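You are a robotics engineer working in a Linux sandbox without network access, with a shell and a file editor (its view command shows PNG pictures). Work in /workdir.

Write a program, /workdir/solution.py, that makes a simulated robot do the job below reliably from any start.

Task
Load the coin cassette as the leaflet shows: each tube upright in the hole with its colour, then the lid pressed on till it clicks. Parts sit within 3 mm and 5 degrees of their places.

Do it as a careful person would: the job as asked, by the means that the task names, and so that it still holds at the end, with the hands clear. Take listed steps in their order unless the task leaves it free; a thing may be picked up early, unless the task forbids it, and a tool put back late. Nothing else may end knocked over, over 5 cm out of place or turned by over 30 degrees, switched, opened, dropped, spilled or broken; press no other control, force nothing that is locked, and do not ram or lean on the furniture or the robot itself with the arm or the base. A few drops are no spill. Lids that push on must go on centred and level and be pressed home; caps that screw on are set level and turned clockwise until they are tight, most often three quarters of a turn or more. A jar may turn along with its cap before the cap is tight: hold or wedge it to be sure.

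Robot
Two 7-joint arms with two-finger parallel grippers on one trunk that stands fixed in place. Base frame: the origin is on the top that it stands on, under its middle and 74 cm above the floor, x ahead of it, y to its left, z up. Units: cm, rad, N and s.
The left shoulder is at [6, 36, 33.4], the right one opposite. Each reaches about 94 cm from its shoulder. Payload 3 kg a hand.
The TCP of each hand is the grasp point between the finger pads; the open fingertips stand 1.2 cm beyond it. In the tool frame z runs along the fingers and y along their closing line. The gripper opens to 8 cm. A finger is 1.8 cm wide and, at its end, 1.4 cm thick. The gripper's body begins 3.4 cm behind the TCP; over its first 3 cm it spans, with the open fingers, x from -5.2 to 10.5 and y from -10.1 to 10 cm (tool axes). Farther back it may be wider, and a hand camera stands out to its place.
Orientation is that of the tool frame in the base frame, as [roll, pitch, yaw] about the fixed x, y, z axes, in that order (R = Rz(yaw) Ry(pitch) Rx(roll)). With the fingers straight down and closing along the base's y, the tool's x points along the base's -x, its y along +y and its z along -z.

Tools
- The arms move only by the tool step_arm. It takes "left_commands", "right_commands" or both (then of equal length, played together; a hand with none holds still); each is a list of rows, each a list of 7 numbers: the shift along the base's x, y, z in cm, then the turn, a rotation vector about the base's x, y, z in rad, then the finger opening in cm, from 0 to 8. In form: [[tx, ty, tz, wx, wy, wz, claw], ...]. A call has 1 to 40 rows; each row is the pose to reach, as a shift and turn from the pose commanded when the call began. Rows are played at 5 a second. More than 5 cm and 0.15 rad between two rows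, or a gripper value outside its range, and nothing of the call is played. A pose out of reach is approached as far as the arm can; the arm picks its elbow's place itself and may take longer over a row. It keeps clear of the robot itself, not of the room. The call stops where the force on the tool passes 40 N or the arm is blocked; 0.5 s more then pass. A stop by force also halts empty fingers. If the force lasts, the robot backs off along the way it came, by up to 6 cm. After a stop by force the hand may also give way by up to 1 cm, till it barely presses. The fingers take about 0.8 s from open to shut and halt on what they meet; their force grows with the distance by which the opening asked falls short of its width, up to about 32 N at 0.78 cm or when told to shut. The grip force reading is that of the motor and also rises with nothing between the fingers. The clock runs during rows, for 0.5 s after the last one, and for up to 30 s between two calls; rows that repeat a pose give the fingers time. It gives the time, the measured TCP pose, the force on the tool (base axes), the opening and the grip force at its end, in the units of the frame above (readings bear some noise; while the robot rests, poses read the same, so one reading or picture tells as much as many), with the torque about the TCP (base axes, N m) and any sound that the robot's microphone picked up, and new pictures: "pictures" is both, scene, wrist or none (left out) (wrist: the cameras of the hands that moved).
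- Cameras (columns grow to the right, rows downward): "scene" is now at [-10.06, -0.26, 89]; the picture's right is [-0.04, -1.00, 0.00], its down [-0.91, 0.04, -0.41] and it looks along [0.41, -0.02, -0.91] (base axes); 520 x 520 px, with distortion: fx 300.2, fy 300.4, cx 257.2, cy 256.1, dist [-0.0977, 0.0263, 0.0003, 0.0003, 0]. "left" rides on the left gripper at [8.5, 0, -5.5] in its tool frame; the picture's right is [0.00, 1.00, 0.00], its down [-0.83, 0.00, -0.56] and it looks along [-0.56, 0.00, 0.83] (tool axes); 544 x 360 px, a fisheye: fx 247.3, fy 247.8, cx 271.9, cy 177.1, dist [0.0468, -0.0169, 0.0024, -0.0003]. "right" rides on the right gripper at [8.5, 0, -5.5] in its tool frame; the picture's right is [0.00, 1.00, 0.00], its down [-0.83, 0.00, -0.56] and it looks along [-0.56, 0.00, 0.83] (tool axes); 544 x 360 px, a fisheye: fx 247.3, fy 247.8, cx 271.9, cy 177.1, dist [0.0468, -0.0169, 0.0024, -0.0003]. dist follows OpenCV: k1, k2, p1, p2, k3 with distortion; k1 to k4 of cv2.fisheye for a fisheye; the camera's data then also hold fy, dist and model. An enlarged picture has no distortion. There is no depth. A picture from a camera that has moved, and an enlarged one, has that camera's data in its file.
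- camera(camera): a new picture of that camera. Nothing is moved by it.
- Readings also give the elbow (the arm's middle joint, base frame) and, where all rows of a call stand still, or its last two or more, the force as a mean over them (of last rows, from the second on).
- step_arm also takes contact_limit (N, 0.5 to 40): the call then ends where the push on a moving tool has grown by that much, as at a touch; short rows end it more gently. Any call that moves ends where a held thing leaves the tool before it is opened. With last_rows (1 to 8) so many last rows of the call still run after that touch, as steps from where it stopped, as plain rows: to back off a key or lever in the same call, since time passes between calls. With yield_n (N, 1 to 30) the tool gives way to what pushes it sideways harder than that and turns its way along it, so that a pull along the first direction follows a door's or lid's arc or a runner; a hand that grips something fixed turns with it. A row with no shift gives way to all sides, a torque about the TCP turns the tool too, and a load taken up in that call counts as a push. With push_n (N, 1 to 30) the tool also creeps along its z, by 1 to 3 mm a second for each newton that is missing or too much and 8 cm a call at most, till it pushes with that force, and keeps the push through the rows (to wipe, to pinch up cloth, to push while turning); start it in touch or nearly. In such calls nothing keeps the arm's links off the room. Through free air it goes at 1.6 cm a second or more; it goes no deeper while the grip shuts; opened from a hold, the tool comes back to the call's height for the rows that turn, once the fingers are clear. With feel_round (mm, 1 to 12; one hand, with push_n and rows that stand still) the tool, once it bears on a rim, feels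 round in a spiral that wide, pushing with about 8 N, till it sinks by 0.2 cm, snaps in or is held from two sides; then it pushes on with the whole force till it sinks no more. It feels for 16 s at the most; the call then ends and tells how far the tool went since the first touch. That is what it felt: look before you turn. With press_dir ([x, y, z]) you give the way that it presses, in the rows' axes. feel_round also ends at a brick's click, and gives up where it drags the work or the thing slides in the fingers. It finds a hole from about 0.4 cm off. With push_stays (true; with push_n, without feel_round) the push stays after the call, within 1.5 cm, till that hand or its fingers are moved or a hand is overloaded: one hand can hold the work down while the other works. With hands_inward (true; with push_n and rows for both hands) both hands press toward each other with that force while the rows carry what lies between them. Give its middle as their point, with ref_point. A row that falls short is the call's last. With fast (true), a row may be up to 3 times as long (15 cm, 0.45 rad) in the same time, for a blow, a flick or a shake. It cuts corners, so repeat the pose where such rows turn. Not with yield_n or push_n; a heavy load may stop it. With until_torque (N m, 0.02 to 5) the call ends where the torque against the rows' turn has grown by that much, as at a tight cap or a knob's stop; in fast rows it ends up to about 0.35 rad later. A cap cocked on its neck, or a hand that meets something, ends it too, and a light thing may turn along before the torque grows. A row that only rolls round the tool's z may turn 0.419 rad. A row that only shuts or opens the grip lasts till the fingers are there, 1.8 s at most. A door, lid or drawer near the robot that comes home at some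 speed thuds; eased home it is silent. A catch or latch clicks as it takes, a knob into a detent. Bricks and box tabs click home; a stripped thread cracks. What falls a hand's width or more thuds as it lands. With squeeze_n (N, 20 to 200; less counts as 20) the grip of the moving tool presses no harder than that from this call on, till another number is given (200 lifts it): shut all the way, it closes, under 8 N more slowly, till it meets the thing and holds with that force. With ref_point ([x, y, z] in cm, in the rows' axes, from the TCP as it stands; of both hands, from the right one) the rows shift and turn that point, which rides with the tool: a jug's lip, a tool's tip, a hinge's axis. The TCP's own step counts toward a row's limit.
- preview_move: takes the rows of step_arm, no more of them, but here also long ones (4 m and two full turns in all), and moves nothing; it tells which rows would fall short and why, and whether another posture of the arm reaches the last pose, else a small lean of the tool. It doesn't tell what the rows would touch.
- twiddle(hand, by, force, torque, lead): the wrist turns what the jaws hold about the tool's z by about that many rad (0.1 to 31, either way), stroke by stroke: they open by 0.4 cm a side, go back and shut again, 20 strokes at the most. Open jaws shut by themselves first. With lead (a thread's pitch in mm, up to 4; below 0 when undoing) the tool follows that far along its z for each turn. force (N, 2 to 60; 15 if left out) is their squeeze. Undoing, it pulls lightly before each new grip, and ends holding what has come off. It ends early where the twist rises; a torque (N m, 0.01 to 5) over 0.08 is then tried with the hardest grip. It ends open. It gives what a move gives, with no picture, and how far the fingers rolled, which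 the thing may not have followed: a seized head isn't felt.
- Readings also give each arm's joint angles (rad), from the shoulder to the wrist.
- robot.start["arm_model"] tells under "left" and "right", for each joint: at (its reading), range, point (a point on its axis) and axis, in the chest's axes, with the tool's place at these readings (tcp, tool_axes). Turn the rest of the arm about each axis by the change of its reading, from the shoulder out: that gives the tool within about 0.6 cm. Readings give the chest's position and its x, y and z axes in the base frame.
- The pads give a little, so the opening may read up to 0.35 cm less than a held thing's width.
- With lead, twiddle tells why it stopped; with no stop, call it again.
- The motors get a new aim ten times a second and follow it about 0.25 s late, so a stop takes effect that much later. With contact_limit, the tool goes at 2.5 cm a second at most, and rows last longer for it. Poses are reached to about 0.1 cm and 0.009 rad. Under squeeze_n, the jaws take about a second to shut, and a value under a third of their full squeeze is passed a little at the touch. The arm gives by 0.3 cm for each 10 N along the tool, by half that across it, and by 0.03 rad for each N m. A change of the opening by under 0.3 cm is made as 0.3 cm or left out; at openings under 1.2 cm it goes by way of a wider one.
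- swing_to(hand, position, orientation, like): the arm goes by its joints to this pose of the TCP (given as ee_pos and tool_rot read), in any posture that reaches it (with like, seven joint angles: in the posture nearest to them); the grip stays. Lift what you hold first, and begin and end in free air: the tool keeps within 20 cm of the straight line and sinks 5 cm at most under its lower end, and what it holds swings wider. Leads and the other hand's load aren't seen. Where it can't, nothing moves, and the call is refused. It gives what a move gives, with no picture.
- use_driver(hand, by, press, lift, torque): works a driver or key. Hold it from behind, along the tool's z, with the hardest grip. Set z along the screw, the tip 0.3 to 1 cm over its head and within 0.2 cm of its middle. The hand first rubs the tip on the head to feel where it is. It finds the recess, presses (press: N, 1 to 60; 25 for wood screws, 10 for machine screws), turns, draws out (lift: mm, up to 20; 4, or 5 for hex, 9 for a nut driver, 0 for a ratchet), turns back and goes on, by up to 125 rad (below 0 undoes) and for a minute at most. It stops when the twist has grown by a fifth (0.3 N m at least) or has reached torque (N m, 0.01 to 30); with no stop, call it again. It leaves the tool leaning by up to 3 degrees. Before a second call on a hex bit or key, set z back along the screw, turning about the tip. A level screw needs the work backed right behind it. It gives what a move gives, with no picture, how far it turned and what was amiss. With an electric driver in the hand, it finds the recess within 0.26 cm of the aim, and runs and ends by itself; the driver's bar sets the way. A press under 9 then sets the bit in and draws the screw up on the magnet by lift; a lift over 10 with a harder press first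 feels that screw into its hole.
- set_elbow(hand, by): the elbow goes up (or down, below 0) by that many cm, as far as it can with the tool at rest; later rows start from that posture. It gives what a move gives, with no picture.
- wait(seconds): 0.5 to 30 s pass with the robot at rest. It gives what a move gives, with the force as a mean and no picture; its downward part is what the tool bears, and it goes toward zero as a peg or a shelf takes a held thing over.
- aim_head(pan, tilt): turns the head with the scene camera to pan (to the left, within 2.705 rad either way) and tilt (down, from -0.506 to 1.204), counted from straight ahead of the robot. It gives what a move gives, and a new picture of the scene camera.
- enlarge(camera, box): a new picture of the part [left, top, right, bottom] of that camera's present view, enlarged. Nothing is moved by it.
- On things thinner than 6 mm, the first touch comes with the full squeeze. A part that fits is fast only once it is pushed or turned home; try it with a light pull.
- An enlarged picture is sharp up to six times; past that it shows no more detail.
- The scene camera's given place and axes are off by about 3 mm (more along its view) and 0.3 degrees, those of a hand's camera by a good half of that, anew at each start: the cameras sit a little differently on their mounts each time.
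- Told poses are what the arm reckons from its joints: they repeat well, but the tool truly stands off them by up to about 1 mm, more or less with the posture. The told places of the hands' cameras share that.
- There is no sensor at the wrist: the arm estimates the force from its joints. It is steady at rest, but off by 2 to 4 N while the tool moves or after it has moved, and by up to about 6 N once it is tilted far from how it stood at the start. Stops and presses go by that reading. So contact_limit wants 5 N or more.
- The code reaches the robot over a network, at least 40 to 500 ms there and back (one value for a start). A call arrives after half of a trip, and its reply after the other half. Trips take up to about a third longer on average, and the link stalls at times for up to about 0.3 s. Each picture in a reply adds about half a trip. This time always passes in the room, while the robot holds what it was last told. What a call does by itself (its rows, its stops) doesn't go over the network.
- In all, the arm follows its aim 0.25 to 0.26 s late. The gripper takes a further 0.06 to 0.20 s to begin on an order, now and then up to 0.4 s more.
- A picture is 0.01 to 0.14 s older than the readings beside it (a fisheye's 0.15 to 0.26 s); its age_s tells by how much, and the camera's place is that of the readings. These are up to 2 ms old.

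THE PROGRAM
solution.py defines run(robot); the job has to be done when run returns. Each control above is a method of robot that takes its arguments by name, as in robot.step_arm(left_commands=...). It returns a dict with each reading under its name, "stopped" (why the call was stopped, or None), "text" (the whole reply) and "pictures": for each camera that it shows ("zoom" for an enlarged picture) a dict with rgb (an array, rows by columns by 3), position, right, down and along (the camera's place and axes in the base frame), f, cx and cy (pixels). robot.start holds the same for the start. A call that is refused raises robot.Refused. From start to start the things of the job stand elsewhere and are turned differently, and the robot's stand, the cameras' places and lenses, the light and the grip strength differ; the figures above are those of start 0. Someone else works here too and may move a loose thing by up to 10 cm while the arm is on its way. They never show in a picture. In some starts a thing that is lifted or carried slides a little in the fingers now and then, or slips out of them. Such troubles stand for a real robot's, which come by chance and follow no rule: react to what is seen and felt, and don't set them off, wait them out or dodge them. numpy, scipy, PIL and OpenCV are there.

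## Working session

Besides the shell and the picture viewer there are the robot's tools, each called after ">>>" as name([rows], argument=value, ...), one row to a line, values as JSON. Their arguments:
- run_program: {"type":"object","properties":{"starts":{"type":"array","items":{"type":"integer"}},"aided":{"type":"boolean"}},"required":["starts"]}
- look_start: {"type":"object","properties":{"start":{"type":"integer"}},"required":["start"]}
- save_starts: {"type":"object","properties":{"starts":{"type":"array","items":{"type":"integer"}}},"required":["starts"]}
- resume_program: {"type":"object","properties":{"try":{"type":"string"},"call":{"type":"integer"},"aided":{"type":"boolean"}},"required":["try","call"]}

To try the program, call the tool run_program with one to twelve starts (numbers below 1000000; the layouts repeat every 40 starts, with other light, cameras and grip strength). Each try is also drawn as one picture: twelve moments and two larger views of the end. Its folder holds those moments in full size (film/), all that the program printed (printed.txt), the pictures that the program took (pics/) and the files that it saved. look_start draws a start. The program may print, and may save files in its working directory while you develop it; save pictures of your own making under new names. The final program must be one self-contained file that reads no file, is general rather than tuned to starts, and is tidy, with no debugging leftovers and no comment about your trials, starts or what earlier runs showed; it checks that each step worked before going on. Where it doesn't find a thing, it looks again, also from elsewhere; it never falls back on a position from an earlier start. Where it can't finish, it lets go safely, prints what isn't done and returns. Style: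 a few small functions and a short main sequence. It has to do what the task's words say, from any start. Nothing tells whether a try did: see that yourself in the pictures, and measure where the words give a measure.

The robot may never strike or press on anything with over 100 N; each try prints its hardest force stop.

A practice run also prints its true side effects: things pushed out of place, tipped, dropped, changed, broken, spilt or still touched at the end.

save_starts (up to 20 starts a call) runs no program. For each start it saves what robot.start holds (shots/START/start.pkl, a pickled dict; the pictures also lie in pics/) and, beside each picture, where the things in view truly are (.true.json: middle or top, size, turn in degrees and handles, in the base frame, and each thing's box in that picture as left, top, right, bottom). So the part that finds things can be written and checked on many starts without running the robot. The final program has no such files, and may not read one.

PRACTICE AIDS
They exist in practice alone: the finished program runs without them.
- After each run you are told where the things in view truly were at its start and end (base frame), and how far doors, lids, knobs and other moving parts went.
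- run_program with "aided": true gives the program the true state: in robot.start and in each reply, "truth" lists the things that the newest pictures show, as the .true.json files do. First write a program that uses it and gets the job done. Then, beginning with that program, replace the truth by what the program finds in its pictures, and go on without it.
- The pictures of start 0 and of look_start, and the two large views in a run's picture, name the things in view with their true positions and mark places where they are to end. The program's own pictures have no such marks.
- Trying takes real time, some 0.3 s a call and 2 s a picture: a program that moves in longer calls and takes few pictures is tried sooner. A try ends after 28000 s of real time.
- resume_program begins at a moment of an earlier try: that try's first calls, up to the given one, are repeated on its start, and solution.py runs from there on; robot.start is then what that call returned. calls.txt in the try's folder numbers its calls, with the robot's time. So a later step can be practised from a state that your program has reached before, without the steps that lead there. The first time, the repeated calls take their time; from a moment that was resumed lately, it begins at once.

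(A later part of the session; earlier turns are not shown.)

```bash
cd /workdir && cat src/f_steps.py
```

```text
# ---------------------------------------------------------------- the steps

PATIENCE = 14                                   # attempts for each thing
HANDOVER = pose_at(35, 0, 26, yaw=np.pi)        # between the arms and over all that is on the table


def ends_for(move, scene, hand):
    """The end of a move, then others that are nearly as good."""
    held = move.arm, scene, move.name, move.grip
    return [(move.end, move.onward[-1]), *(ways_to_seat(*held) if move.kind == SEAT else ways_to_spot(*held, hand)[::8])]


def approach(move, scene):
    """Go over the thing and look just where it is. Gives the hand's pose at it, or None if the move no longer fits."""
    name, arm, skew = move.name, move.arm, pose_at(yaw=move.skew)
    arm.opening = 0 if move.kind == DRAG else opening_for(name, move.skew)
    arm.move(*move.there)
    arm.raise_elbow()
    guess = np.r_[scene.things[name][:3], (arm.aim - skew + move.grip)[3:]]
    view = arm.look_at(to_base(guess, hull(name) * 1.3))
    doubt = pose_at(.5, .5, yaw=0 if is_standing(name, guess) else .06)
    others = {**without(scene.things, name, 'table'), 'hand': arm.pose}
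    pose = measure(view, name, around(guess), doubt, pose_at(z=.15), others)
    if np.linalg.norm(pose[:2] - guess[:2]) > 2:
        raise Retry(f'{name}: it was moved')
    pose[2] = guess[2]
    hand, scene.things[name] = hand_for(pose, move.grip) + skew, pose
    if move.kind == DRAG:
        return hand
    if name in TUBES and abs(pose[4]) > 1 and coin_vote(view, name, pose) < -.04:
        scene.things[name] = flipped(pose)
        return None
    return hand if any(ways_on(arm, scene, name, move.grip, ends_for(move, scene, hand), [over(hand), hand])) else None


def reach_for(arm, name, hand, slack=0.):
    """Lower the hand to a thing. A touch counts as arrival if no more than slack is missing."""
    arm.move(over(hand))
    if not arm.feel_to(hand) and np.linalg.norm((arm.pose - hand)[:3]) > slack:
        raise Retry(f'{name}: something is in the way of the fingers')


def drag(arm, name, hand, shift):
    """Press the fingertips on a thing and draw it along."""
    reach_for(arm, name, hand + .3 * UP)
    if arm.feel_to(hand - 1.3 * UP, 6, .1):
        raise Retry(f'{name}: the fingers missed it')
    arm.push_down(8)
    arm.push_down(8, shift)
    arm.move(over(arm.aim))


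def pick_up(arm, name, hand, grip):
    reach_for(arm, name, hand, .5)
    arm.set_fingers(0)
    arm.grip = grip
    if not arm.holds(name):
        raise Retry(f'{name}: the fingers did not get it')


def check_grip(arm, name):
    """Measure how the thing sits in the fingers now: it may have slid down."""
    view = arm.look_at(to_base(thing_in(arm.pose, arm.grip), hull(name) * (1.2, 1.2, 1.4))).within(arm.pose)
    if name == 'lid':
        slides, doubt, slack = [0, .3, .6, .9, 1.2], pose_at(.3, .15, .2, 0, .02), pose_at(roll=.004, yaw=.004)
    else:
        slides, doubt, slack = [0, 1, 2], pose_at(.3, .15, 1, 0, .12), pose_at(roll=.004)
    guesses = arm.grip + pose_at(*np.outer(axes_of(arm.grip)[:, 2], -np.array(slides)))
    arm.grip = measure(view, name, guesses, doubt, slack, {'hand': pose_at()})


def check_frame(arm, scene, name):
    """Measure the frame's pose through the hand camera."""
    guess = scene.things['frame']
    reach = PIN if name == 'lid' else 6
    view = arm.look_at(to_base(guess, SEATS[name] * (1, 1, 0) + grid((-reach, reach), (-5, 4), (0, 5))))
    others = {**without(scene.things, 'frame', 'table'), 'hand': arm.pose, name: thing_in(arm.pose, arm.grip)}
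    scene.things['frame'] = measure(
        view, 'frame', around(guess), pose_at(.4, .4, yaw=.015), pose_at(z=.15, roll=.003, pitch=.003), others)


def carry(arm, scene, name, ends):
    """Take the held thing to the first of these ends that is in reach. Gives its pose there."""
    for corners, end in ways_on(arm, scene, name, arm.grip, ends):
        arm.move(*corners[:-1])
        if not arm.feel_to(corners[-1], 15):
            raise Retry(arm.stopped or f'{name}: something is in its way')
        if not arm.holds(name):
            raise Retry(f'{name}: it has slipped out')
        return end
    raise Retry(f'{name}: no way to carry it')


def let_go(arm, name, *way_back):
    arm.set_fingers(opening_for(name))
    with suppress(Retry):
        arm.move(over(arm.aim), *way_back)


def set_down(arm, name, spot):
    """Lower the held thing straight and level onto the mat, and let go."""
    hand = hand_for(spot, arm.grip)
    arm.move(hand + 3 * UP)
    arm.feel_to(off_the_table(hand - .5 * UP), 6, .2)
    let_go(arm, name)


def line_up(arm, scene, name):
    """Bring the held thing just over its seat. Gives the hand's pose at the seat."""
    check_frame(arm, scene, name)
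    check_grip(arm, name)
    seat = release_pose(name, scene.things['frame'], arm.grip)
    seat[3:] = 0, 0, arm.aim[5] + wrapped(seat[5] - arm.aim[5], np.pi)
    hand = hand_for(seat, arm.grip)
    height = max(arm.aim[2], hand[2] + 5.5)
    arm.move(np.r_[arm.aim[:2], height, hand[3:]], np.r_[hand[:2], height, hand[3:]], hand + 4 * UP)
    return hand


def slide_in(arm, hand):
    """Lower a tube into its hole, and tell whether it is in."""
    if not arm.feel_to(hand + .2 * UP, 8, .25) and arm.width > 1:
        arm.push_down(12, feel_round=3)
    return arm.pose[2] < hand[2] + 1


def press_on(arm, hand):
    """Set the lid on the pins and press till it clicks, and tell whether it went down on them."""
    arm.feel_to(hand - .2 * UP, 8, .2)
    if arm.pose[2] > hand[2] + .3 and arm.width > 1:
        arm.push_down(10, feel_round=3)
    for force in (22, 32):
        if arm.pose[2] < hand[2] + .6 and not arm.clicked:
            arm.feel_to(arm.aim - 2.2 * UP, force, .07)
    return arm.clicked or arm.pose[2] < hand[2] + .4


def seat(arm, scene, name):
    """Put the held thing into its seat and let go. After a miss, back off and measure again.

    Gives False, with the lid still in the hand, where that goes down again and again without a click.
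    """
    look, arm.clicked, times_down = arm.aim, False, 0
    for _ in range(4):
        hand = line_up(arm, scene, name)
        times_down += (slide_in if name in TUBES else press_on)(arm, hand)
        if times_down and (name in TUBES or arm.clicked):
            let_go(arm, name, look)
            return True
        arm.move(np.r_[hand[:2], max(look[2], hand[2] + 5.5), hand[3:]], look)
        if times_down == 2:
            return False
    raise Retry(f'{name}: it does not go into its place')


def put_aside(arm, scene, name):
    """After a setback, set down what the hand still holds."""
    if arm.holds(name):
        try:
            set_down(arm, name, carry(arm, scene, name, ways_to_spot(arm, scene, name, arm.grip, arm.aim)))
        except Retry as setback:
            print(setback)
    if arm.holds(name):
        arm.feel_to(off_the_table(arm.aim - arm.aim[2] * UP))
    arm.set_fingers(opening_for(name))


def go_to_rest(arm, things):
    """Take the empty hand to the side of the table: by a high way, a low one, or else straight up and across."""
    for lowest in (18, 0) if things else [41]:
        if not arm.is_at_rest():
            with suppress(Retry):
                arm.move(*route(arm, in_the_way(arm, things), hand_points(arm.width), arm.rest, lowest) or ())
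    if not arm.is_at_rest() and arm.feel_to(np.r_[arm.aim[:2], arm.rest[2], arm.aim[3:]], 15):
        arm.feel_to(arm.rest, 15)
    if arm.opening < 8:
        arm.set_fingers(8)
    arm.raise_elbow()
    arm.untwist(in_the_way(arm, things))


def turn_over(giver, taker, scene):
    """Pass the lid to the other hand, which takes it by its other face, and set it down."""
    def facing(arm, back=0, roll=np.pi / 2):
        lid = HANDOVER + pose_at(y=arm.sign * back, roll=arm.sign * roll)
        return hand_for(lid, arm.grip * (1, 1, 1, 0, 0, 0))

    taker.grip = pose_at(3.5, 0, -.7)
    carry(giver, scene, 'lid', [(HANDOVER, facing(giver, roll=0))])
    giver.move(facing(giver))
    taker.move(facing(taker, 25, 0) + 8 * UP, facing(taker, 6))
    if taker.feel_to(facing(taker)):
        taker.set_fingers(0)
    if taker.holds('lid'):
        giver, taker = taker, giver
    taker.set_fingers(8)
    with suppress(Retry):
        taker.move(facing(taker, 6), facing(taker, 25, 0) + 8 * UP)
    go_to_rest(taker, scene.things)
    giver.move(facing(giver, roll=0))
    put_aside(giver, scene, 'lid')


def transfer(arms, move, scene, hand):
    """Take the thing to the end of the move, or to another that is as good, and tell whether it is seated."""
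    name, arm, ends = move.name, move.arm, ends_for(move, scene, hand)
    try:
        pick_up(arm, name, hand, move.grip)
        scene.things[name] = end = carry(arm, scene, name, ends)
        if move.kind != SEAT:
            set_down(arm, name, end)
        elif seat(arm, scene, name):
            return True
        else:
            print('lid: no click, so it is upside down')
            turn_over(arm, arms[arm is arms[0]], scene)
        return False
    except (Retry, arm.robot.Refused):
        for arm in arms:
            put_aside(arm, scene, name)
        raise


def work_on(arms, scene, wanted):
    """Make the next move for the wanted thing, and tell whether that has put it into its seat."""
    for _ in range(3):
        move = plan(arms, scene, wanted)
        hand = approach(move, scene)
        if hand is None:
            go_to_rest(move.arm, scene.things)
        elif move.kind == DRAG:
            drag(move.arm, move.name, hand, move.onward[1] - move.onward[0])
            return False
        else:
            return transfer(arms, move, scene, hand)
    raise Retry(f'{wanted}: no way to take it on')


def run(robot):
    arms = [Arm(robot, side) for side in ('left', 'right')]
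    head = View(robot.aim_head(pan=0, tilt=1.1)['pictures']['scene'])
    things, loaded, to_do, attempts, in_doubt = {}, [], list(SEATS), Counter(), False
    while to_do and attempts[to_do[0]] <= PATIENCE:
        attempts[to_do[0]] += 1
        try:
            for arm in arms:
                go_to_rest(arm, things)
            scene = survey(robot, arms, head, loaded, in_doubt)
            things, to_do, in_doubt = scene.things, [name for name in SEATS if name not in scene.seated], False
            if to_do and attempts[to_do[0]] <= PATIENCE and work_on(arms, scene, to_do[0]):
                loaded.append(to_do[0])
        except (Retry, robot.Refused) as setback:
            print(setback)
            in_doubt = True
    print('not done: ' + ', '.join(to_do) if to_do else 'done')
```

```bash
cd /workdir && cat src/c_arm.py
```

```text
# ---------------------------------------------------------------- an arm

STRETCHED = .8                                  # the elbow's angle, under which it is not to go
SIDEWAYS = -1.1                                 # the first joint's angle that points an arm away from the table
CHANCE = np.random.default_rng(1)               # so that a second attempt differs from the first


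class Retry(Exception):
    """A step did not work, so the table has to be looked at anew."""


def between(corners, length, turn):
    """Poses from one corner to the next, at most this far apart, without the first corner."""
    parts = []
    for a, b in zip(corners, corners[1:]):
        n = int(max(np.linalg.norm((b - a)[:3]) / length, np.linalg.norm((b - a)[3:]) / turn)) + 1
        parts.append(np.linspace(a, b, n + 1)[1:])
    return np.vstack(parts)


class Arm:
    """One arm: its readings, the pose it was told (aim) and a model of its joints."""

    def __init__(self, robot, side):
        self.robot, self.side = robot, side
        self.sign = 1 if side == 'left' else -1
        self.model = {key: np.array(value) for key, value in robot.start['arm_model'][side].items()}
        self.chest = np.array(robot.start['chest position'])
        self.shoulder = self.chest + self.model['point'][0]
        self.rest = self.unwound(pose_at(30, 66 * self.sign, 42, 0, .15, np.pi / 2 * self.sign))
        self.opening, self.grip, self.clicked = 8., None, False
        self.aim = np.full(6, np.pi)
        self.read(robot.start)
        self.pose = self.aim = self.unwound(self.pose)
        self.lens = View(robot.start['pictures'][side]).within(self.pose)

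    def read(self, reply):
        self.pose = np.r_[reply[self.side + '_ee_pos'], reply[self.side + '_tool_rot']]
        self.pose[3] = wrapped(self.pose[3] - np.pi)
        self.pose[5] = self.aim[5] + wrapped(self.pose[5] - self.aim[5])
        self.width, self.stopped = reply[self.side + '_width'], reply.get('stopped')
        self.angles, self.elbow = np.array(reply[self.side + '_joint angles']), reply[self.side + '_elbow']
        self.clicked |= any(word in str(reply.get('heard')) for word in ('snap', 'click'))

    def bearing(self, poses):
        return np.arctan2(poses[..., 1] - self.shoulder[1], poses[..., 0] - self.shoulder[0])

    def unwound(self, poses):
        """The same poses, with the yaw counted from the middle of the last joint's range."""
        middle = self.bearing(poses) + np.pi + self.sign * self.model['range'][6].mean()
        return poses + pose_at(yaw=middle + wrapped(poses[..., 5] - middle) - poses[..., 5])

    def forward(self, angles):
        """TCP, hand axes, and a point and the axis of each joint, for rows of joint angles."""
        turn, shift, points, axes = np.eye(3)[None], np.tile(self.chest, (len(angles), 1)), [], []
        for point, axis, change in zip(self.model['point'], self.model['axis'], (angles - self.model['at']).T):
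            points.append(shift + turn @ point)
            axes.append(np.broadcast_to(turn @ axis, shift.shape))
            turn = turn @ Rotation.from_rotvec(np.outer(change, axis)).as_matrix()
            shift = points[-1] - turn @ point
        hand = turn @ (self.model['tool_axes'].T * (1, -1, -1))
        return shift + turn @ self.model['tcp'], hand, np.stack(points, 1), np.stack(axes, 1)

    def solve(self, poses):
        """Joint angles with the elbow up, their least distance from a limit, and points in the forearm."""
        angles = np.tile([0, 0, 0, 2., 0, 1.2, 0], (len(poses), 1))
        angles[:, 0] = -self.sign * self.bearing(poses)
        angles[:, 6] = self.sign * (poses[:, 5] - self.bearing(poses) - np.pi)
        wanted, free = axes_of(poses), [0, 1, 3, 4, 5, 6]
        for _ in range(14):
            tcp, hand, points, axes = self.forward(angles)
            miss = np.c_[(poses[:, :3] - tcp) / 30, Rotation.from_matrix(wanted @ hand.swapaxes(1, 2)).as_rotvec()]
            effect = np.concatenate([np.cross(axes, tcp[:, None] - points) / 30, axes], 2)[:, free]
            step = np.linalg.solve(effect @ effect.swapaxes(1, 2) + .003 * np.eye(6), effect @ miss[..., None])[..., 0]
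            angles[:, free] += step / np.maximum(1, 2 * abs(step).max(1, keepdims=True))
        low, high = self.model['range'].T
        no_flip = np.maximum(1.4 - abs(angles[:, 4]), angles[:, 5] - .45)   # a straight wrist may bend the other way
        room = np.c_[angles - low, high - angles, angles[:, 3] - STRETCHED, no_flip].min(1)
        elbow, wrist, fork = points[:, 3], points[:, 4], 5 * axes[:, 5]
        forearm = np.stack([(elbow + wrist) / 2, (elbow + 3 * wrist) / 4, wrist + fork, wrist - fork], 1)
        return angles, np.where(abs(miss).max(1) < .01, room, -1), forearm

    def rows(self, poses):
        turns = Rotation.from_matrix(axes_of(poses) @ axes_of(self.aim).T).as_rotvec()
        for last, turn in zip(turns, turns[1:]):
            if np.linalg.norm(turn - last) > np.pi:
                turn -= 2 * np.pi * unit(turn)
        rows = np.c_[poses[:, :3] - self.aim[:3], turns, np.full(len(poses), self.opening)]
        return {self.side + '_commands': rows.tolist()}

    def can_follow(self, corners):
        """Whether the robot itself expects to reach these poses in turn."""
        try:
            return 'every row is in reach' in self.robot.preview_move(
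                **self.rows(between([self.aim, *corners], 100, .8)))['text']
        except self.robot.Refused:
            return False

    def play(self, poses, **options):
        """Go through the poses and tell whether the hand got to the last."""
        for part in np.array_split(poses, (len(poses) - 1) // 32 + 1):
            self.read(self.robot.step_arm(**self.rows(part), **options))
            off = abs(self.pose - part[-1])
            on_aim = not self.stopped and off[:3].max() < .25 and off[3:].max() < .025
            self.aim = part[-1] if on_aim else self.pose
            if self.stopped or off[:3].max() > 1 or off[3:].max() > .08:
                return False
        return True

    def move(self, *corners):
        """Go from corner to corner through free air, easing in and out, and more gently with a load."""
        for corner in corners:
            steps = between([self.aim, corner], 4 if self.opening else 2.4, .085)
            if abs(corner - self.aim).max() < 1e-3:
                continue
            share = np.r_[.25, .5 + np.arange(len(steps)) + .25, len(steps), len(steps)].clip(0, len(steps)) / len(steps)
            if not self.play(self.aim + np.outer(share, corner - self.aim)):
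                raise Retry(self.stopped or f'the {self.side} hand fell short')

    def feel_to(self, pose, limit=8, step=.5):
        """Go to the pose slowly and tell whether nothing was in the way."""
        return self.play(between([self.aim, pose], step, .03), contact_limit=limit)

    def push_down(self, force, shift=0., **options):
        """Bear down with this force, on the spot or along a shift."""
        poses = between([self.aim] * 6 + [self.aim + shift], .7, 1)
        self.play(poses, push_n=force, press_dir=[0, 0, -1], **options)
        self.aim = self.pose

    def set_fingers(self, opening):
        self.opening = opening
        self.play(np.tile(self.aim, (3, 1)))

    def holds(self, name):
        return self.opening == 0 and abs(self.width - width_of(name)) < .4

    def is_at_rest(self):
        return abs(self.aim - self.rest).max() < .3

    def raise_elbow(self):
        """Undo the sinking of the elbow that comes with long moves."""
        usual = self.forward(self.solve(self.aim[None])[0])[2][0, 3]
        if self.elbow[2] < usual[2] - 1:
            self.read(self.robot.set_elbow(hand=self.side, by=min(usual[2] - self.elbow[2], 20)))

    def swing(self, angles):
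        """Go to these joint angles in short swings, since a long one may stray from its way."""
        steps = np.linspace(self.angles, angles, int(abs(angles - self.angles).max() / .6) + 2)[1:]
        for step, tcp, hand in zip(steps, *self.forward(steps)[:2]):
            pose = self.unwound(np.r_[tcp, Rotation.from_matrix(hand).as_euler('xyz')])
            with suppress(self.robot.Refused):
                self.read(self.robot.swing_to(hand=self.side, position=tcp.tolist(), like=step.tolist(),
                                              orientation=wrapped(pose[3:] + (np.pi, 0, 0)).tolist()))
                self.aim = self.pose = self.unwound(self.pose) if self.stopped else pose
                if self.stopped:
                    raise Retry(self.stopped)

    def untwist(self, obstacles):
        """Bring the joints to their rest, by way of an upright upper arm or another posture that keeps the hand clear."""
        def clearance(via):
            tcp, hand = self.forward(np.r_[np.linspace(self.angles, via, 12)[1:], np.linspace(via, usual, 12)])[:2]
            return gap(obstacles, hand_points(8) @ hand.swapaxes(1, 2) + tcp[:, None] - (0, 0, 6)).min()

        usual, first = self.solve(self.rest[None])[0][0], self.angles[0]
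        if abs(self.angles - usual).max() > 1 or not self.is_at_rest():
            others = (self.angles + usual) / 2 + CHANCE.normal(size=(300, 7)) * np.linspace(.2, .9, 300)[:, None]
            vias = [np.r_[first, 0, SIDEWAYS - first, 1.9, usual[4:]], *others.clip(*(self.model['range'] + (.2, -.2)).T)]
            self.swing(next(via for least in (8, 4, 1, -np.inf) for via in vias if clearance(via) > least))
            self.swing(usual)

    def look_at(self, points):
        """An enlarged view of these points through the hand camera."""
        return enlarged(self.robot, self.side, self.lens, to_local(self.pose, points))
```

```bash
cd /workdir && cat src/a_shapes.py && cat t_sc.py && cat t_31.py && ls runs/044_start31 runs/045_start31 | head -40
```

```text
"""Load the coin cassette: each tube into the hole of its colour, then the lid.

Lengths are in cm. A pose is (x, y, z, roll, pitch, yaw) in the base frame.
A hand's pose has its x toward the hand camera and its z toward the wrist.
"""
from collections import Counter, namedtuple
from contextlib import suppress
from copy import copy
from functools import partial
from itertools import islice, product

import cv2
import numpy as np
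from scipy.spatial.transform import Rotation

# ---------------------------------------------------------------- geometry


def pose_at(x=0., y=0., z=0., roll=0., pitch=0., yaw=0.):
    """One pose, or an array of poses where the arguments are arrays."""
    return np.stack(np.broadcast_arrays(x, y, z, roll, pitch, yaw), -1).astype(float)


def grid(*axes):
    """All combinations of the given values, one in each row."""
    return np.array(list(product(*map(np.atleast_1d, axes))), float)


def axes_of(pose):
    return Rotation.from_euler('xyz', pose[..., 3:]).as_matrix()


def to_base(pose, points):
    return points @ axes_of(pose).swapaxes(-1, -2) + pose[..., None, :3]


def to_local(pose, points):
    return (points - pose[:3]) @ axes_of(pose)


def unit(v):
    return v / (np.linalg.norm(v, axis=-1, keepdims=True) + 1e-9)


def wrapped(angle, period=2 * np.pi):
    return (angle + period / 2) % period - period / 2


def grip_of(hands, things):
    """How things sit in hands: their place in the hand's axes and the difference in angles."""
    offset = (things - hands)[..., None, :3] @ axes_of(hands)
    return np.concatenate([offset[..., 0, :], (things - hands)[..., 3:]], -1)


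def thing_in(hands, grip):
    return np.concatenate([to_base(hands, grip[None, :3])[..., 0, :], hands[..., 3:] + grip[3:]], -1)


def hand_for(things, grips):
    hands = things - grips
    hands[..., 4] = wrapped(hands[..., 4])
    hands[..., :3] = things[..., :3] - (axes_of(hands) @ grips[..., :3, None])[..., 0]
    return hands


def box(x, y, z):
    """A box as its low and its high corner. One number stands for plus and minus."""
    return np.array([(-r, r) if np.isscalar(r) else r for r in (x, y, z)], float).T


def path(*corners, step=.5):
    """Points along straight lines, each with the direction of its line."""
    parts = []
    for a, b in zip(np.array(corners, float), np.array(corners[1:], float)):
        n = int(np.linalg.norm(b - a) / step) + 1
        along = (np.arange(n)[:, None] + .5) / n
        parts.append(np.c_[a + along * (b - a), np.tile(unit(b - a), (n, 1))])
    return np.vstack(parts)


def rectangle(x, y, z, step=.5):
    (x0, y0, _), (x1, y1, _) = box(x, y, 0)
    return path((x0, y0, z), (x1, y0, z), (x1, y1, z), (x0, y1, z), (x0, y0, z), step=step)


def circle(x, y, z, radius, n=20):
    c, s = np.cos(np.arange(n) * 2 * np.pi / n), np.sin(np.arange(n) * 2 * np.pi / n)
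    return np.c_[x + radius * c, y + radius * s, np.full(n, z), -s, c, np.zeros(n)]


# ---------------------------------------------------------------- the things

# Tube radii, in the order of the leaflet and of the holes. A tube's z points to its coin.
TUBES = dict(purple=1.468, yellow=1.342, green=1.392, orange=1.292, blue=1.168, red=1.242)
HALF = 5.25                                     # half the length of a tube
HOLES = {name: (k - 2.5) * 3.8 for k, name in enumerate(TUBES)}
ROW, PIN = .4, 12.3                             # y of the holes and x of the pins in the frame
PLATE, BLOCK, POST, PIN_TOP = .85, 4.2, 11.9, 12.85
SEATS = {name: np.array([x, ROW, 1.2 + HALF]) for name, x in HOLES.items()}
HOLES_IN = {'frame': np.array(list(SEATS.values())),
            **dict.fromkeys(('stand 1', 'stand 2'), grid((-4.8, 0, 4.8), 0, .7 + HALF))}
SEATS['lid'] = np.array([0, ROW, POST + .8])
PATCH = grid((-2, 2), (-3.4, -1.4), (PLATE, BLOCK))     # round the colour patches before a hole
LEAN = .5                                       # of the leaflet, per cm of height

ROUND = (*TUBES, 'tape', 'base', 'shoulder')
SOLIDS = {name: [box(r, r, HALF)] for name, r in TUBES.items()}
SOLIDS.update(
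    table=[box(300, 300, (-50, 0))],
    wall=[box((0, 50), 300, 300)],
    pole=[box(3.5, 3.5, (0, 5)), box((-4, 6.4), 2, (9, 13)), box((-12, 1.5), 1.5, (0, 100))],
    margin=[box((-12, 4), 4, (15, 100))],       # round the pole, which a pressing arm does not avoid by itself
    base=[box(8.5, 8.5, (0, 42)), box(11.5, 11.5, (21, 42))],
    shoulder=[box(12.5, 12.5, (21, 45))],
    hand=[box((-5.2, 1.3), 10.1, (3.4, 9)), box(1, (1.5, 3.8), (-1.2, 3.4)), box(1, (-3.8, -1.5), (-1.2, 3.4))],
    tape=[box(6, 6, (0, 2.5))],
    lid=[box(13.4, 2.1, .8)],
    stand=[box(8, 3.6, (0, .7)), box(7.2, 2.5, (0, 2.7))],
    leaflet=[box((LEAN * z, 19.3), 21, (0, z + 2.5)) for z in np.arange(0, 26, 2)],
    frame=[box(13.9, 4.35, (0, PLATE)), box(13.15, (-1.5, 2.3), (0, BLOCK)),
           box((11.42, 13.15), (-1.5, 2.3), (0, POST)), box((-13.15, -11.42), (-1.5, 2.3), (0, POST))]
    + [box((x - .4, x + .4), (0, .8), (0, PIN_TOP)) for x in (-PIN, PIN)])

# Hue in degrees, saturation and brightness, each from and to, with the mat as white balance.
COLOURS = dict(
    purple=(250, 320, .16, 1, .1, 9), yellow=(42, 66, .6, 1, .3, 9), green=(85, 160, .42, 1, .15, 9),
    orange=(21, 38, .72, 1, .3, 9), blue=(195, 245, .22, 1, .15, 9), red=(-20, 17, .55, 1, .2, 9),
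    wood=(15, 42, .33, 1, .3, 9), mat=(85, 135, .16, .36, .55, 9), dark=(-30, 330, 0, .4, 0, .55),
    grey=(-30, 330, 0, .13, 0, 9), pale=(-30, 330, 0, .18, .75, 9))


def on_leaflet(y, z):
    return grid(0, y, z) @ [[1, 0, 0], [0, 1, 0], [LEAN, 0, 1]]


def tube_look(name, r):
    """A tube as seen from its y side. Its window and its label hide some of the colour."""
    def bands(angles, zs, radius):
        return np.array([[(radius * np.sin(a), radius * np.cos(a), z) for a in angles] for z in zs])

    return [(name, .7, bands((-1, -.5, 0, .5, 1), np.linspace(-5, 3.5, 8), .85 * r)),
            (name, .3, bands((-1, -.5, 0, .5, 1), np.linspace(-5, 5, 8), .85 * r).reshape(-1, 3)),
            ('mat', -.5, grid((-.7 * r, .7 * r), 0, np.linspace(-5, 5, 9))),
            ('mat', -.4, np.r_[circle(0, 0, -5, .7 * r, 6), circle(0, 0, 5, .7 * r, 6)][:, :3]),
            (name, -1, grid((-r - 2, -r - .5, r + .5, r + 2), 0, np.linspace(-7, 7, 7))),
            (name, -.3, grid((-.5, .5), (-r, r), (-6.5, 6.5)))]


# How things look: groups of points, each with a colour that speaks for or against.
# Where a group comes in bands, the best point of each band counts.
LOOKS = {name: tube_look(name, r) for name, r in TUBES.items()}
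LOOKS.update(
    lid=[('grey', .7, rectangle(12.9, 1.6, .8, 2.5)[:, :3]),
         ('mat', -.3, rectangle(12.9, 1.6, .8, 2.5)[:, :3]),
         ('mat', .3, rectangle(14, 2.7, 0, 2.5)[:, :3]),
         ('grey', -.7, rectangle(15, 3.7, 0, 2.5)[:, :3])],
    stand=[('wood', 1, rectangle(7.3, 2.9, 1, 2)[:, :3]),
           ('wood', -1, rectangle(8.8, 4.4, 1, 2)[:, :3])],
    tape=[('blue', 1, circle(0, 0, 2.4, 4.8)[:, :3]),
          ('blue', -1, circle(0, 0, 2.4, 2)[:, :3]),
          ('blue', -.5, circle(0, 0, 1.2, 7)[:, :3])],
    leaflet=[('pale', 1, on_leaflet(np.linspace(-20, 20, 11), (1, 25.5))),
             ('pale', .5, on_leaflet((-20, 20), np.linspace(1, 25, 7))),
             ('pale', -1, on_leaflet(np.linspace(-20, 20, 11), (-1.5, 28))),
             ('pale', -.5, on_leaflet((-22.5, 22.5), np.linspace(1, 25, 7)))],
    frame=[('dark', .4, np.r_[grid(np.linspace(-PIN, PIN, 9), (-1, 1.8), BLOCK),
                              grid((-PIN, PIN), (-1, 1.8), (7, 9, 11.5))]),
           ('pale', .5, grid(np.linspace(-13, 13, 9), (-3.8, 2.9, 3.8), PLATE)),
           ('mat', -.3, rectangle(13.4, 3.8, PLATE, 3)[:, :3]),
           ('mat', .3, rectangle(14.5, 5, 0, 3)[:, :3])]
    + [(name, .1, grid((x - .8, x + .8), -2.35, PLATE)) for name, x in HOLES.items()])

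# The edges by which the frame and the lid are measured.
EDGES = dict(
    lid=np.vstack([rectangle(13.4, 2.1, .8)] + [circle(x, 0, .8, .44, 12) for x in (-PIN, PIN)]
                  + [rectangle((x - .16, x + .16), 1.38, .8, .3) for x in HOLES.values()]),
    frame=np.vstack(
        [rectangle(13.9, 4.35, PLATE, .7), rectangle(11.42, (-1.52, 2.32), BLOCK, .7)]
        + [rectangle((x - 1.5, x + 1.5), (-3, -1.7), PLATE) for x in HOLES.values()]
        + [circle(x, ROW, BLOCK - .15, TUBES[name] + .05) for name, x in HOLES.items()]
        + [rectangle(sorted((11.42 * side, 13.15 * side)), (-1.5, 2.3), POST, .4) for side in (-1, 1)]
        + [path((x, y, BLOCK), (x, y, POST), step=.8) for x, y in grid((-13.15, -11.42, 11.42, 13.15), (-1.5, 2.3))]))


def edges(name, eye):
    """Points on a thing's edges with their directions, for an eye given in its own axes."""
    if name not in TUBES:
        return EDGES[name]
    r = TUBES[name]
    angles = np.arctan2(eye[1], eye[0]) + np.array([-1, 1]) * np.arccos(min(1, r / np.hypot(*eye[:2])))
    sides = [path((x, y, .2 - HALF), (x, y, HALF - .2), step=.3) for x, y in r * np.c_[np.cos(angles), np.sin(angles)]]
    return np.vstack(sides + [circle(0, 0, z, r - .02, 40) for z in (.05 - HALF, HALF - .05)])


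def hull(name):
    """Points all round a tube or the lid."""
    if name in TUBES:
        return np.vstack([circle(0, 0, z, TUBES[name], 6)[:, :3] for z in np.linspace(-HALF, HALF, 6)])
    return np.vstack([rectangle(13.4, 2.1, z, 1.5)[:, :3] for z in (-.8, .8)])


def width_of(name):
    return 2 * TUBES.get(name, 2.1)


def is_standing(name, pose):
    return name in TUBES and abs(pose[4]) < .1


def laid_flat(name, pose):
    """The pose of a thing at rest on the mat: a tube that does not stand lies."""
    pitch = 0 if name == 'lid' or is_standing(name, pose) else np.pi / 2 * np.sign(pose[4])
    return pose_at(*pose[:2], .8 if name == 'lid' else TUBES[name] if pitch else HALF, 0, pitch, pose[5])


def flipped(pose):
    return pose + pose_at(pitch=wrapped(pose[4] + np.pi) - pose[4])


def hand_points(opening):
    """Points all round the fingers, the body, the camera and the wrist of a hand."""
    pads = np.array([-1, 1])[:, None] * (opening / 2 + np.array([0, 1.4, 2.7]))
    return np.vstack(
        [grid((-.9, .9), pads[:, :2].ravel(), (-1.2, .4)), grid((-1, 1), pads[:, 2], 2),
         grid(np.linspace(-2.3, 2.3, 4), np.linspace(-10.1, 10.1, 13), 3.4),
         grid(np.r_[-5.2, -3.7, 3.7:11:1.8], np.linspace(-2.2, 2.2, 4), 3.8), grid((-5.2, 10.9), (-2.2, 0, 2.2), (6, 8.5))]
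        + [rectangle(2.6, 10.2, z, 1.6)[:, :3] for z in (5.5, 7, 8.5, 10, 11.5, 14)]
        + [circle(0, 0, z, 5, 14)[:, :3] for z in np.arange(10.5, 29, 3)])


def gap(things, points, pad=0.):
    """Distance from each point to the nearest of the things, which are widened by pad."""
    flat, nearest = points.reshape(-1, 3), np.full(points.shape[:-1], 20.).ravel()
    for name, pose in things.items():
        solids = np.array(SOLIDS[name.split()[0]]) + np.array([[-pad, -pad, 0], [pad, pad, 0]])
        local = to_local(pose, flat)
        if name.split()[0] in ROUND:
            local = np.c_[np.hypot(local[:, 0], local[:, 1]), np.zeros(len(local)), local[:, 2]]
        near = np.flatnonzero(((local > solids[:, 0].min(0) - 9) & (local < solids[:, 1].max(0) + 9)).all(1))
        for low, high in solids:
            out = np.maximum(low - local[near], local[near] - high)
            nearest[near] = np.minimum(nearest[near], np.linalg.norm(out.clip(0), axis=1) + out.max(1).clip(max=0))
    return nearest.reshape(points.shape[:-1])


def without(things, *names):
    return {name: pose for name, pose in things.items() if name not in names}


def seat_of(name, frame):
    return np.r_[to_base(frame, SEATS[name][None])[0], frame[3:]]
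# planner on a saved scene
import time,sys,pickle,re
exec(open('prog.py').read())
np.set_printoptions(precision=2,suppress=True,linewidth=200)
class R:
    Refused=KeyError
    def preview_move(s,**k): return dict(text='every row is in reach')
def load(f):
    T,bare,seated=pickle.load(open(f,'rb'))
    r=R(); r.start=pickle.load(open('shots/0/start.pkl','rb')); arms=[Arm(r,s) for s in('left','right')]
    for a in arms: a.aim=a.rest
    sc=Scene.__new__(Scene); sc.things=T; sc.seated=seated
    sc.bare=lambda p: bare[(p[...,0]+10).round().astype(int).clip(0,90),(p[...,1]+70).round().astype(int).clip(0,140)]
    return arms,sc
if __name__=='__main__':
    arms,sc=load(sys.argv[1]); name=sys.argv[2]; H=holds_for(arms,sc,name)
    for k in range(3):
        for arm,hand,grip,skew in grasps(H[k],sc.things,name)[:20]: print(k,arm.side,hand[:3],np.degrees(hand[4:]).round(),skew)
from t_sc import *
arms,sc=load(sys.argv[1]); n='lid'; pose=sc.things[n]
turned=np.array([pose,pose+pose_at(yaw=np.pi)])
def ways(degrees, spots):
    grips = pose_at(pitch=np.radians(np.repeat(degrees, len(spots))))
    grips[:, :3] = -(axes_of(grips) @ np.tile(spots, (len(degrees), 1))[..., None])[..., 0]
    return grips
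G=ways(np.arange(-60,61,15),grid(np.arange(-12,13,2),0,.65))
for arm in arms:
  for P in turned:
    hands=arm.unwound(off_the_table(hand_for(np.tile(P,(len(G),1)),G))); ob=in_the_way(arm,sc.things,n)
    room=joint_room(arm,ob,hands); pts=to_base(hands,hand_points(6.6))
    for h,r,p in zip(hands,room,pts):
        if r>0:
            g={k:round(float(gap({k:v},p).min()),1) for k,v in without(ob,'table').items()}; g={k:v for k,v in g.items() if v<1}
            if min(g.values(),default=1)>-1.5: print(arm.side,h[:3],np.degrees(h[4:]).round(),'room %.2f'%r,g)
runs/044_start31:
calls.txt
film
film.png
pics
printed.txt
solution.py

runs/045_start31:
calls.txt
film
film.png
log.txt
pics
printed.txt
scene_005.pkl
scene_034.pkl
scene_062.pkl
solution.py
views_005.pkl
views_034.pkl
views_062.pkl
```

```bash
cd /workdir && cat src/d_scene.py && cat src/z_dbg.py && cat t_plan.py && cat sub.py
```

```text
# ---------------------------------------------------------------- the table

UP = pose_at(z=1)
ROBOT = {'pole': pose_at(), 'base 1': pose_at(6, 36), 'base 2': pose_at(6, -36)}
# Name, turns to try and least score. The leaflet shows pictures of the frame, so it claims its place first.
FIXTURES = ('leaflet', 24, .8), ('frame', 36, 1), ('tape', 1, .6), ('stand 1', 24, .8), ('stand 2', 24, .8)


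def coin_vote(view, name, pose):
    """Above 0 where a tube's label, which is next to its coin, shows at its z end."""
    r, eye = TUBES[name], to_local(pose, view.eye)
    angles = np.arctan2(eye[1], eye[0]) + np.linspace(-1.25, 1.25, 14)
    bands = [[(r * np.cos(a), r * np.sin(a), z) for a in angles] for z in (-4.6, -4.35, -4.1, -2, 0, 2, 4.1, 4.35, 4.6)]
    tints = view.sample(view.tint, to_base(pose, np.array(bands)))
    own = np.median(tints[3:6], (0, 1))
    coloured = (tints @ own / (own @ own + .01)).clip(0, 1).mean(1)
    return coloured[:3].mean() - coloured[6:].mean()


class Scene:
    """The poses of the things that a set of views shows. Those named as loaded were felt to go home."""

    def __init__(self, views, loaded, thorough):
        self.views, self.loaded, self.thorough = views, loaded, thorough
        self.things, self.scores, self.seated, self.bare = {}, {}, [], partial(bare, views)
        for name, turns, least in FIXTURES:
            self.keep(name, *search(views, name.split()[0], self.things, turns=turns), least)
        if 'frame' not in self.things:
            return
        patches = {name: to_base(self.things['frame'], PATCH + (x, 0, 0)) for name, x in HOLES.items()}
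        self.plain_views = [view.ignoring(patches) for view in views]
        # The coins make red look partly orange, and orange partly yellow, so red claims its place first.
        for name in [*reversed(TUBES), 'lid']:
            self.keep(name, *self.find(name), .8 if name == 'lid' else .5)
        mat = TABLE[self.bare(TABLE[None])[0]]
        self.things.update(ROBOT, table=pose_at(), wall=pose_at(np.percentile(mat[:, 0], 99) + 1))

    def keep(self, name, pose, score, least):
        if score > least:
            self.things[name], self.scores[name] = pose, score

    def is_plain(self):
        """Whether all that matters was seen clearly."""
        return all(self.scores.get(name, 0) > .85 for name in ('frame', 'leaflet', 'stand 2', *SEATS))

    def having(self, name, pose):
        """The scene as it will be with one thing moved."""
        scene = copy(self)
        scene.things = {**self.things, name: pose}
        return scene

    def find_at_rest(self, name):
        """The best pose of a thing on the mat or in a hole, and its score."""
        look = self.plain_views, name, self.things
        if name == 'lid':
            return search(*look, .8, 0, 36)
        holes = [hole for thing in HOLES_IN if thing in self.things for hole in to_base(self.things[thing], HOLES_IN[thing])]
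        in_hole = partial(free_likeness, self.plain_views, name, without(self.things, *HOLES_IN))
        return best_of([search(*look, HALF, 0, 1), search(*look, TUBES[name], np.pi / 2)]
                       + [climb(in_hole, pose_at(*hole), pose_at(.2, .2), 6) for hole in holes])

    def find_askew(self, name):
        """The best pose of a thing that leans or lies on another, and its score less a handicap."""
        rests = grid((3, 6, 9, 13), (0, .4) if name == 'lid' else (.3, .9, 1.5))
        pose, score = best_of(
            search(self.plain_views, name, self.things, *rest, play=pose_at(z=1, pitch=.15)) for rest in rests)
        return pose, score - .1 * len(self.views)

    def is_seated(self, name, elsewhere):
        """Whether a thing is in its seat, where it is partly hidden, given its best score anywhere."""
        seen = likeness(self.views, name, seat_of(name, self.things['frame'])[None])[0] / len(self.views)
        elsewhere /= len(self.views)
        if name == 'lid':
            return name in self.loaded and seen > elsewhere - .3
        if name in self.loaded:
            return 'lid' in self.loaded or seen > 0 or elsewhere < .2
        return seen > max(.05, elsewhere - .15)

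    def find(self, name):
        """The pose of a tube or the lid, and its score."""
        pose, score = self.find_at_rest(name)
        if self.is_seated(name, score):
            self.seated.append(name)
            return seat_of(name, self.things['frame']), np.inf
        if self.thorough and score < .4 * len(self.views):
            pose, score = best_of([(pose, score), self.find_askew(name)])
        if name in TUBES and abs(pose[4]) > 1 and sum(coin_vote(view, name, pose) for view in self.views) < 0:
            pose = flipped(pose)
        return pose, score


def survey(robot, arms, head, loaded, thorough):
    """Look over the table from the head and the resting hands, and from more places if that leaves a doubt."""
    views = [enlarged(robot, 'scene', head, grid((-2, 62), (-10 * arm.sign, 54 * arm.sign), 0)) for arm in arms]
    views += [arm.look_at(grid((2, 58), (40 * arm.sign, -5 * arm.sign), 0)) for arm in arms]
    if not thorough and (scene := Scene(views, loaded, False)).is_plain():
        return scene
    for arm in arms:
        for lookout in (pose_at(4, -38 * arm.sign), pose_at(10, -20 * arm.sign, pitch=.5)):
            arm.move(arm.rest + lookout + pose_at(*CHANCE.random(2) * (6, -6 * arm.sign)))
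            views.append(View(robot.camera(camera=arm.side)['pictures'][arm.side]))
        arm.move(arm.rest)
    scene = Scene(views, loaded, True)
    if 'frame' not in scene.things:
        raise Retry('frame: not to be seen')
    return scene


# ---- development hooks
import time as _t, pickle as _pk
np.set_printoptions(precision=2, suppress=True, linewidth=200)
_LOG = open('log.txt', 'w'); _N = [0]; _T0 = _t.time()
def _log(*a):
    print(f'[{_N[0]} {_t.time()-_T0:.0f}s]', *a, file=_LOG, flush=True)
class _Spy:
    def __init__(s, r): s._r = r; s.start = r.start; s.Refused = r.Refused
    def __getattr__(s, n):
        def f(**k):
            _N[0] += 1
            r = getattr(s._r, n)(**k)
            if n == 'step_arm':
                h = 'left' if 'left_commands' in k else 'right'
                o = {a: b for a, b in k.items() if 'commands' not in a}
                if o or r['stopped'] or r.get('heard'):
                    _log('  step', h, o, r[h + '_ee_pos'], 'F', r[h + '_force'], 'w', r[h + '_width'], (r['stopped'] or '')[:90], r.get('heard') or '')
            for l in (r.get('text') or '').split('\n'):
                if 'leant' in l or 'touch' in l and n != 'preview_move': _log('  LEANT', n, l[:150])
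            if n in ('set_elbow', 'swing_to'): _log('  ' + n, k['hand'], round(k.get('by', 0), 1), r[k['hand'] + '_elbow'], np.round(r[k['hand'] + '_joint angles'], 1).tolist(), (r['stopped'] or '')[:90])
            if n == 'preview_move' and 'every row is in reach' not in r['text']: _log('  preview', r['text'][:160])
            return r
        return f
_fit = fit_edges; _Q = []
def fit_edges(*a):
    r = _fit(*a); _Q.append(r); return r
_measure = measure
def measure(view, name, guesses, doubt, slack, others):
    del _Q[:]; p = guess = guesses[0]
    try:
        p = _measure(view, name, guesses, doubt, slack, others); return p
    finally:
        b = max(_Q[2::3], key=lambda f: f[1])
        _log('  fit', name, guess.round(3).tolist(), '->', b[0].round(3).tolist(), 'q', [round(float(f[1]), 2) for f in _Q[2::3]], 'col %.2f' % likeness([view], name, b[0][None])[0])
        _pk.dump((view.picture, view.eye, view.axes, name, guess, doubt, slack, others, b[0]), open(f'fit_{_N[0]:03d}_{name}.pkl', 'wb'))
_keep = Scene.keep
def keep(s, name, pose, score, least):
    s.__dict__.setdefault('txt', []).append(f'{name} {score:.2f} ({pose[0]:.1f},{pose[1]:.1f},{pose[2]:.1f} p{np.degrees(pose[4]):.0f} y{np.degrees(pose[5]):.0f})'); _keep(s, name, pose, score, least)
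Scene.keep = keep
_sinit = Scene.__init__
def sinit(s, *a):
    _sinit(s, *a); _log('SURVEY', len(s.views), '; '.join(s.txt), s.seated, 'wall', s.things.get('wall', [0])[0]); _pk.dump([v.picture for v in s.views], open(f'views_{_N[0]:03d}.pkl', 'wb'))
    _pk.dump((s.things, s.bare(grid(np.arange(-10, 80.1, 1), np.arange(-70, 70.1, 1))[None])[0].reshape(91, 141), s.seated), open(f'scene_{_N[0]:03d}.pkl', 'wb'))
Scene.__init__ = sinit
_plan = plan
def plan(arms, scene, name):
    p = _plan(arms, scene, name); _log('PLAN', p.name, p.arm.side, 'there', *p.there, 'grip', p.grip, 'top %.0f' % max(c[2] for c in p.onward), 'SEAT STAND LAY DRAG'.split()[p.kind], p.end[[0, 1, 5]] if p.kind else ''); _log('  carry', *p.onward); return p
_vote = coin_vote
def coin_vote(*a):
    v = _vote(*a); _log('  vote', a[1], round(v, 2)); return v
_ri = Retry.__init__
def _rinit(s, *a): _ri(s, *a); _log('RETRY', *a)
Retry.__init__ = _rinit
_run = run
def _spy(robot):
    s = _Spy(robot)
    if 'arm_model' not in s.start or len(s.start.get('pictures') or {}) < 3:
        st = dict(s.start)
        if 'arm_model' not in st: st = {**_pk.load(open('/workdir/shots/0/start.pkl', 'rb')), **st}
        st['pictures'] = {c: robot.camera(camera=c)['pictures'][c] for c in ('left', 'right', 'scene')}
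        s.start = st
    return s
def run(robot): _run(_spy(robot)); _log('END')
import time,sys,pickle
exec(open('prog.py').read())
np.set_printoptions(precision=1,suppress=True,linewidth=200)
class R:
    Refused=KeyError
    def preview_move(s,**k): assert len(list(k.values())[0])<=40; return dict(text='every row is in reach')
C=pickle.load(open('scenes.pkl','rb'))
def setup(st,flip=False):
    r=R(); r.start=pickle.load(open(f'shots/{st}/start.pkl','rb')); arms=[Arm(r,s) for s in('left','right')]
    for a in arms: a.aim=a.rest
    sc=Scene.__new__(Scene); sc.things={k:v.copy() for k,v in C[st][0].items()}; sc.seated=[]
    sc.bare=lambda p: C[st][1][(p[...,0]+10).round().astype(int).clip(0,90),(p[...,1]+70).round().astype(int).clip(0,140)] | (gap({k:v for k,v in C[st][0].items() if k in SEATS},p*(1,1,0)+(0,0,.5))<2)
    if flip:
        for n in TUBES:
            if abs(sc.things[n][4])>.1: sc.things[n]=sc.things[n]-pose_at(pitch=np.pi)
    return arms,sc
def solve_one(arms,sc,n):
    s=''
    for it in range(6):
        try: m=plan(arms,sc,n)
        except Retry as e: return s+f'**{n} FAIL {sc.things[n][[0,1,5]]} '
        s+=f"{m.name[0]}{m.arm.side[0].upper()}"+(f"DRAG({sc.things[m.name][:2].round().astype(int)}>{m.end[:2].astype(int)})" if m.kind==DRAG else f"z{max(p[2] for p in m.onward):.0f}"+('t'*int(abs(m.grip[4])>.1) if m.kind==SEAT else f"(g{np.degrees(m.grip[4]):.0f} {sc.things[m.name][:2].round().astype(int)})"))+' '
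        sc.things[m.name]=m.end
        if m.kind==SEAT: return s
    return s+'**LOOP '
def simulate(st,flip=False):
    arms,sc=setup(st,flip); s=f'{st}{"f"*flip}: '; T=time.time()
    for n in SEATS:
        s+=solve_one(arms,sc,n); sc.things[n]=seat_of(n,sc.things['frame']); sc.seated.append(n)
    print(s,f'{time.time()-T:.0f}s',flush=True)
if __name__=='__main__':
    for st in map(int,sys.argv[1:]) if sys.argv[1:] else sorted(C): simulate(st)
def sub(f,a,b):
    f='src/'+f; s=open(f).read(); assert s.count(a)==1,(f,a,s.count(a)); open(f,'w').write(s.replace(a,b))
def between(f,a,b,new):
    f='src/'+f; s=open(f).read(); i=s.index(a); j=s.index(b,i) if b else len(s); open(f,'w').write(s[:i]+new+s[j:])
```

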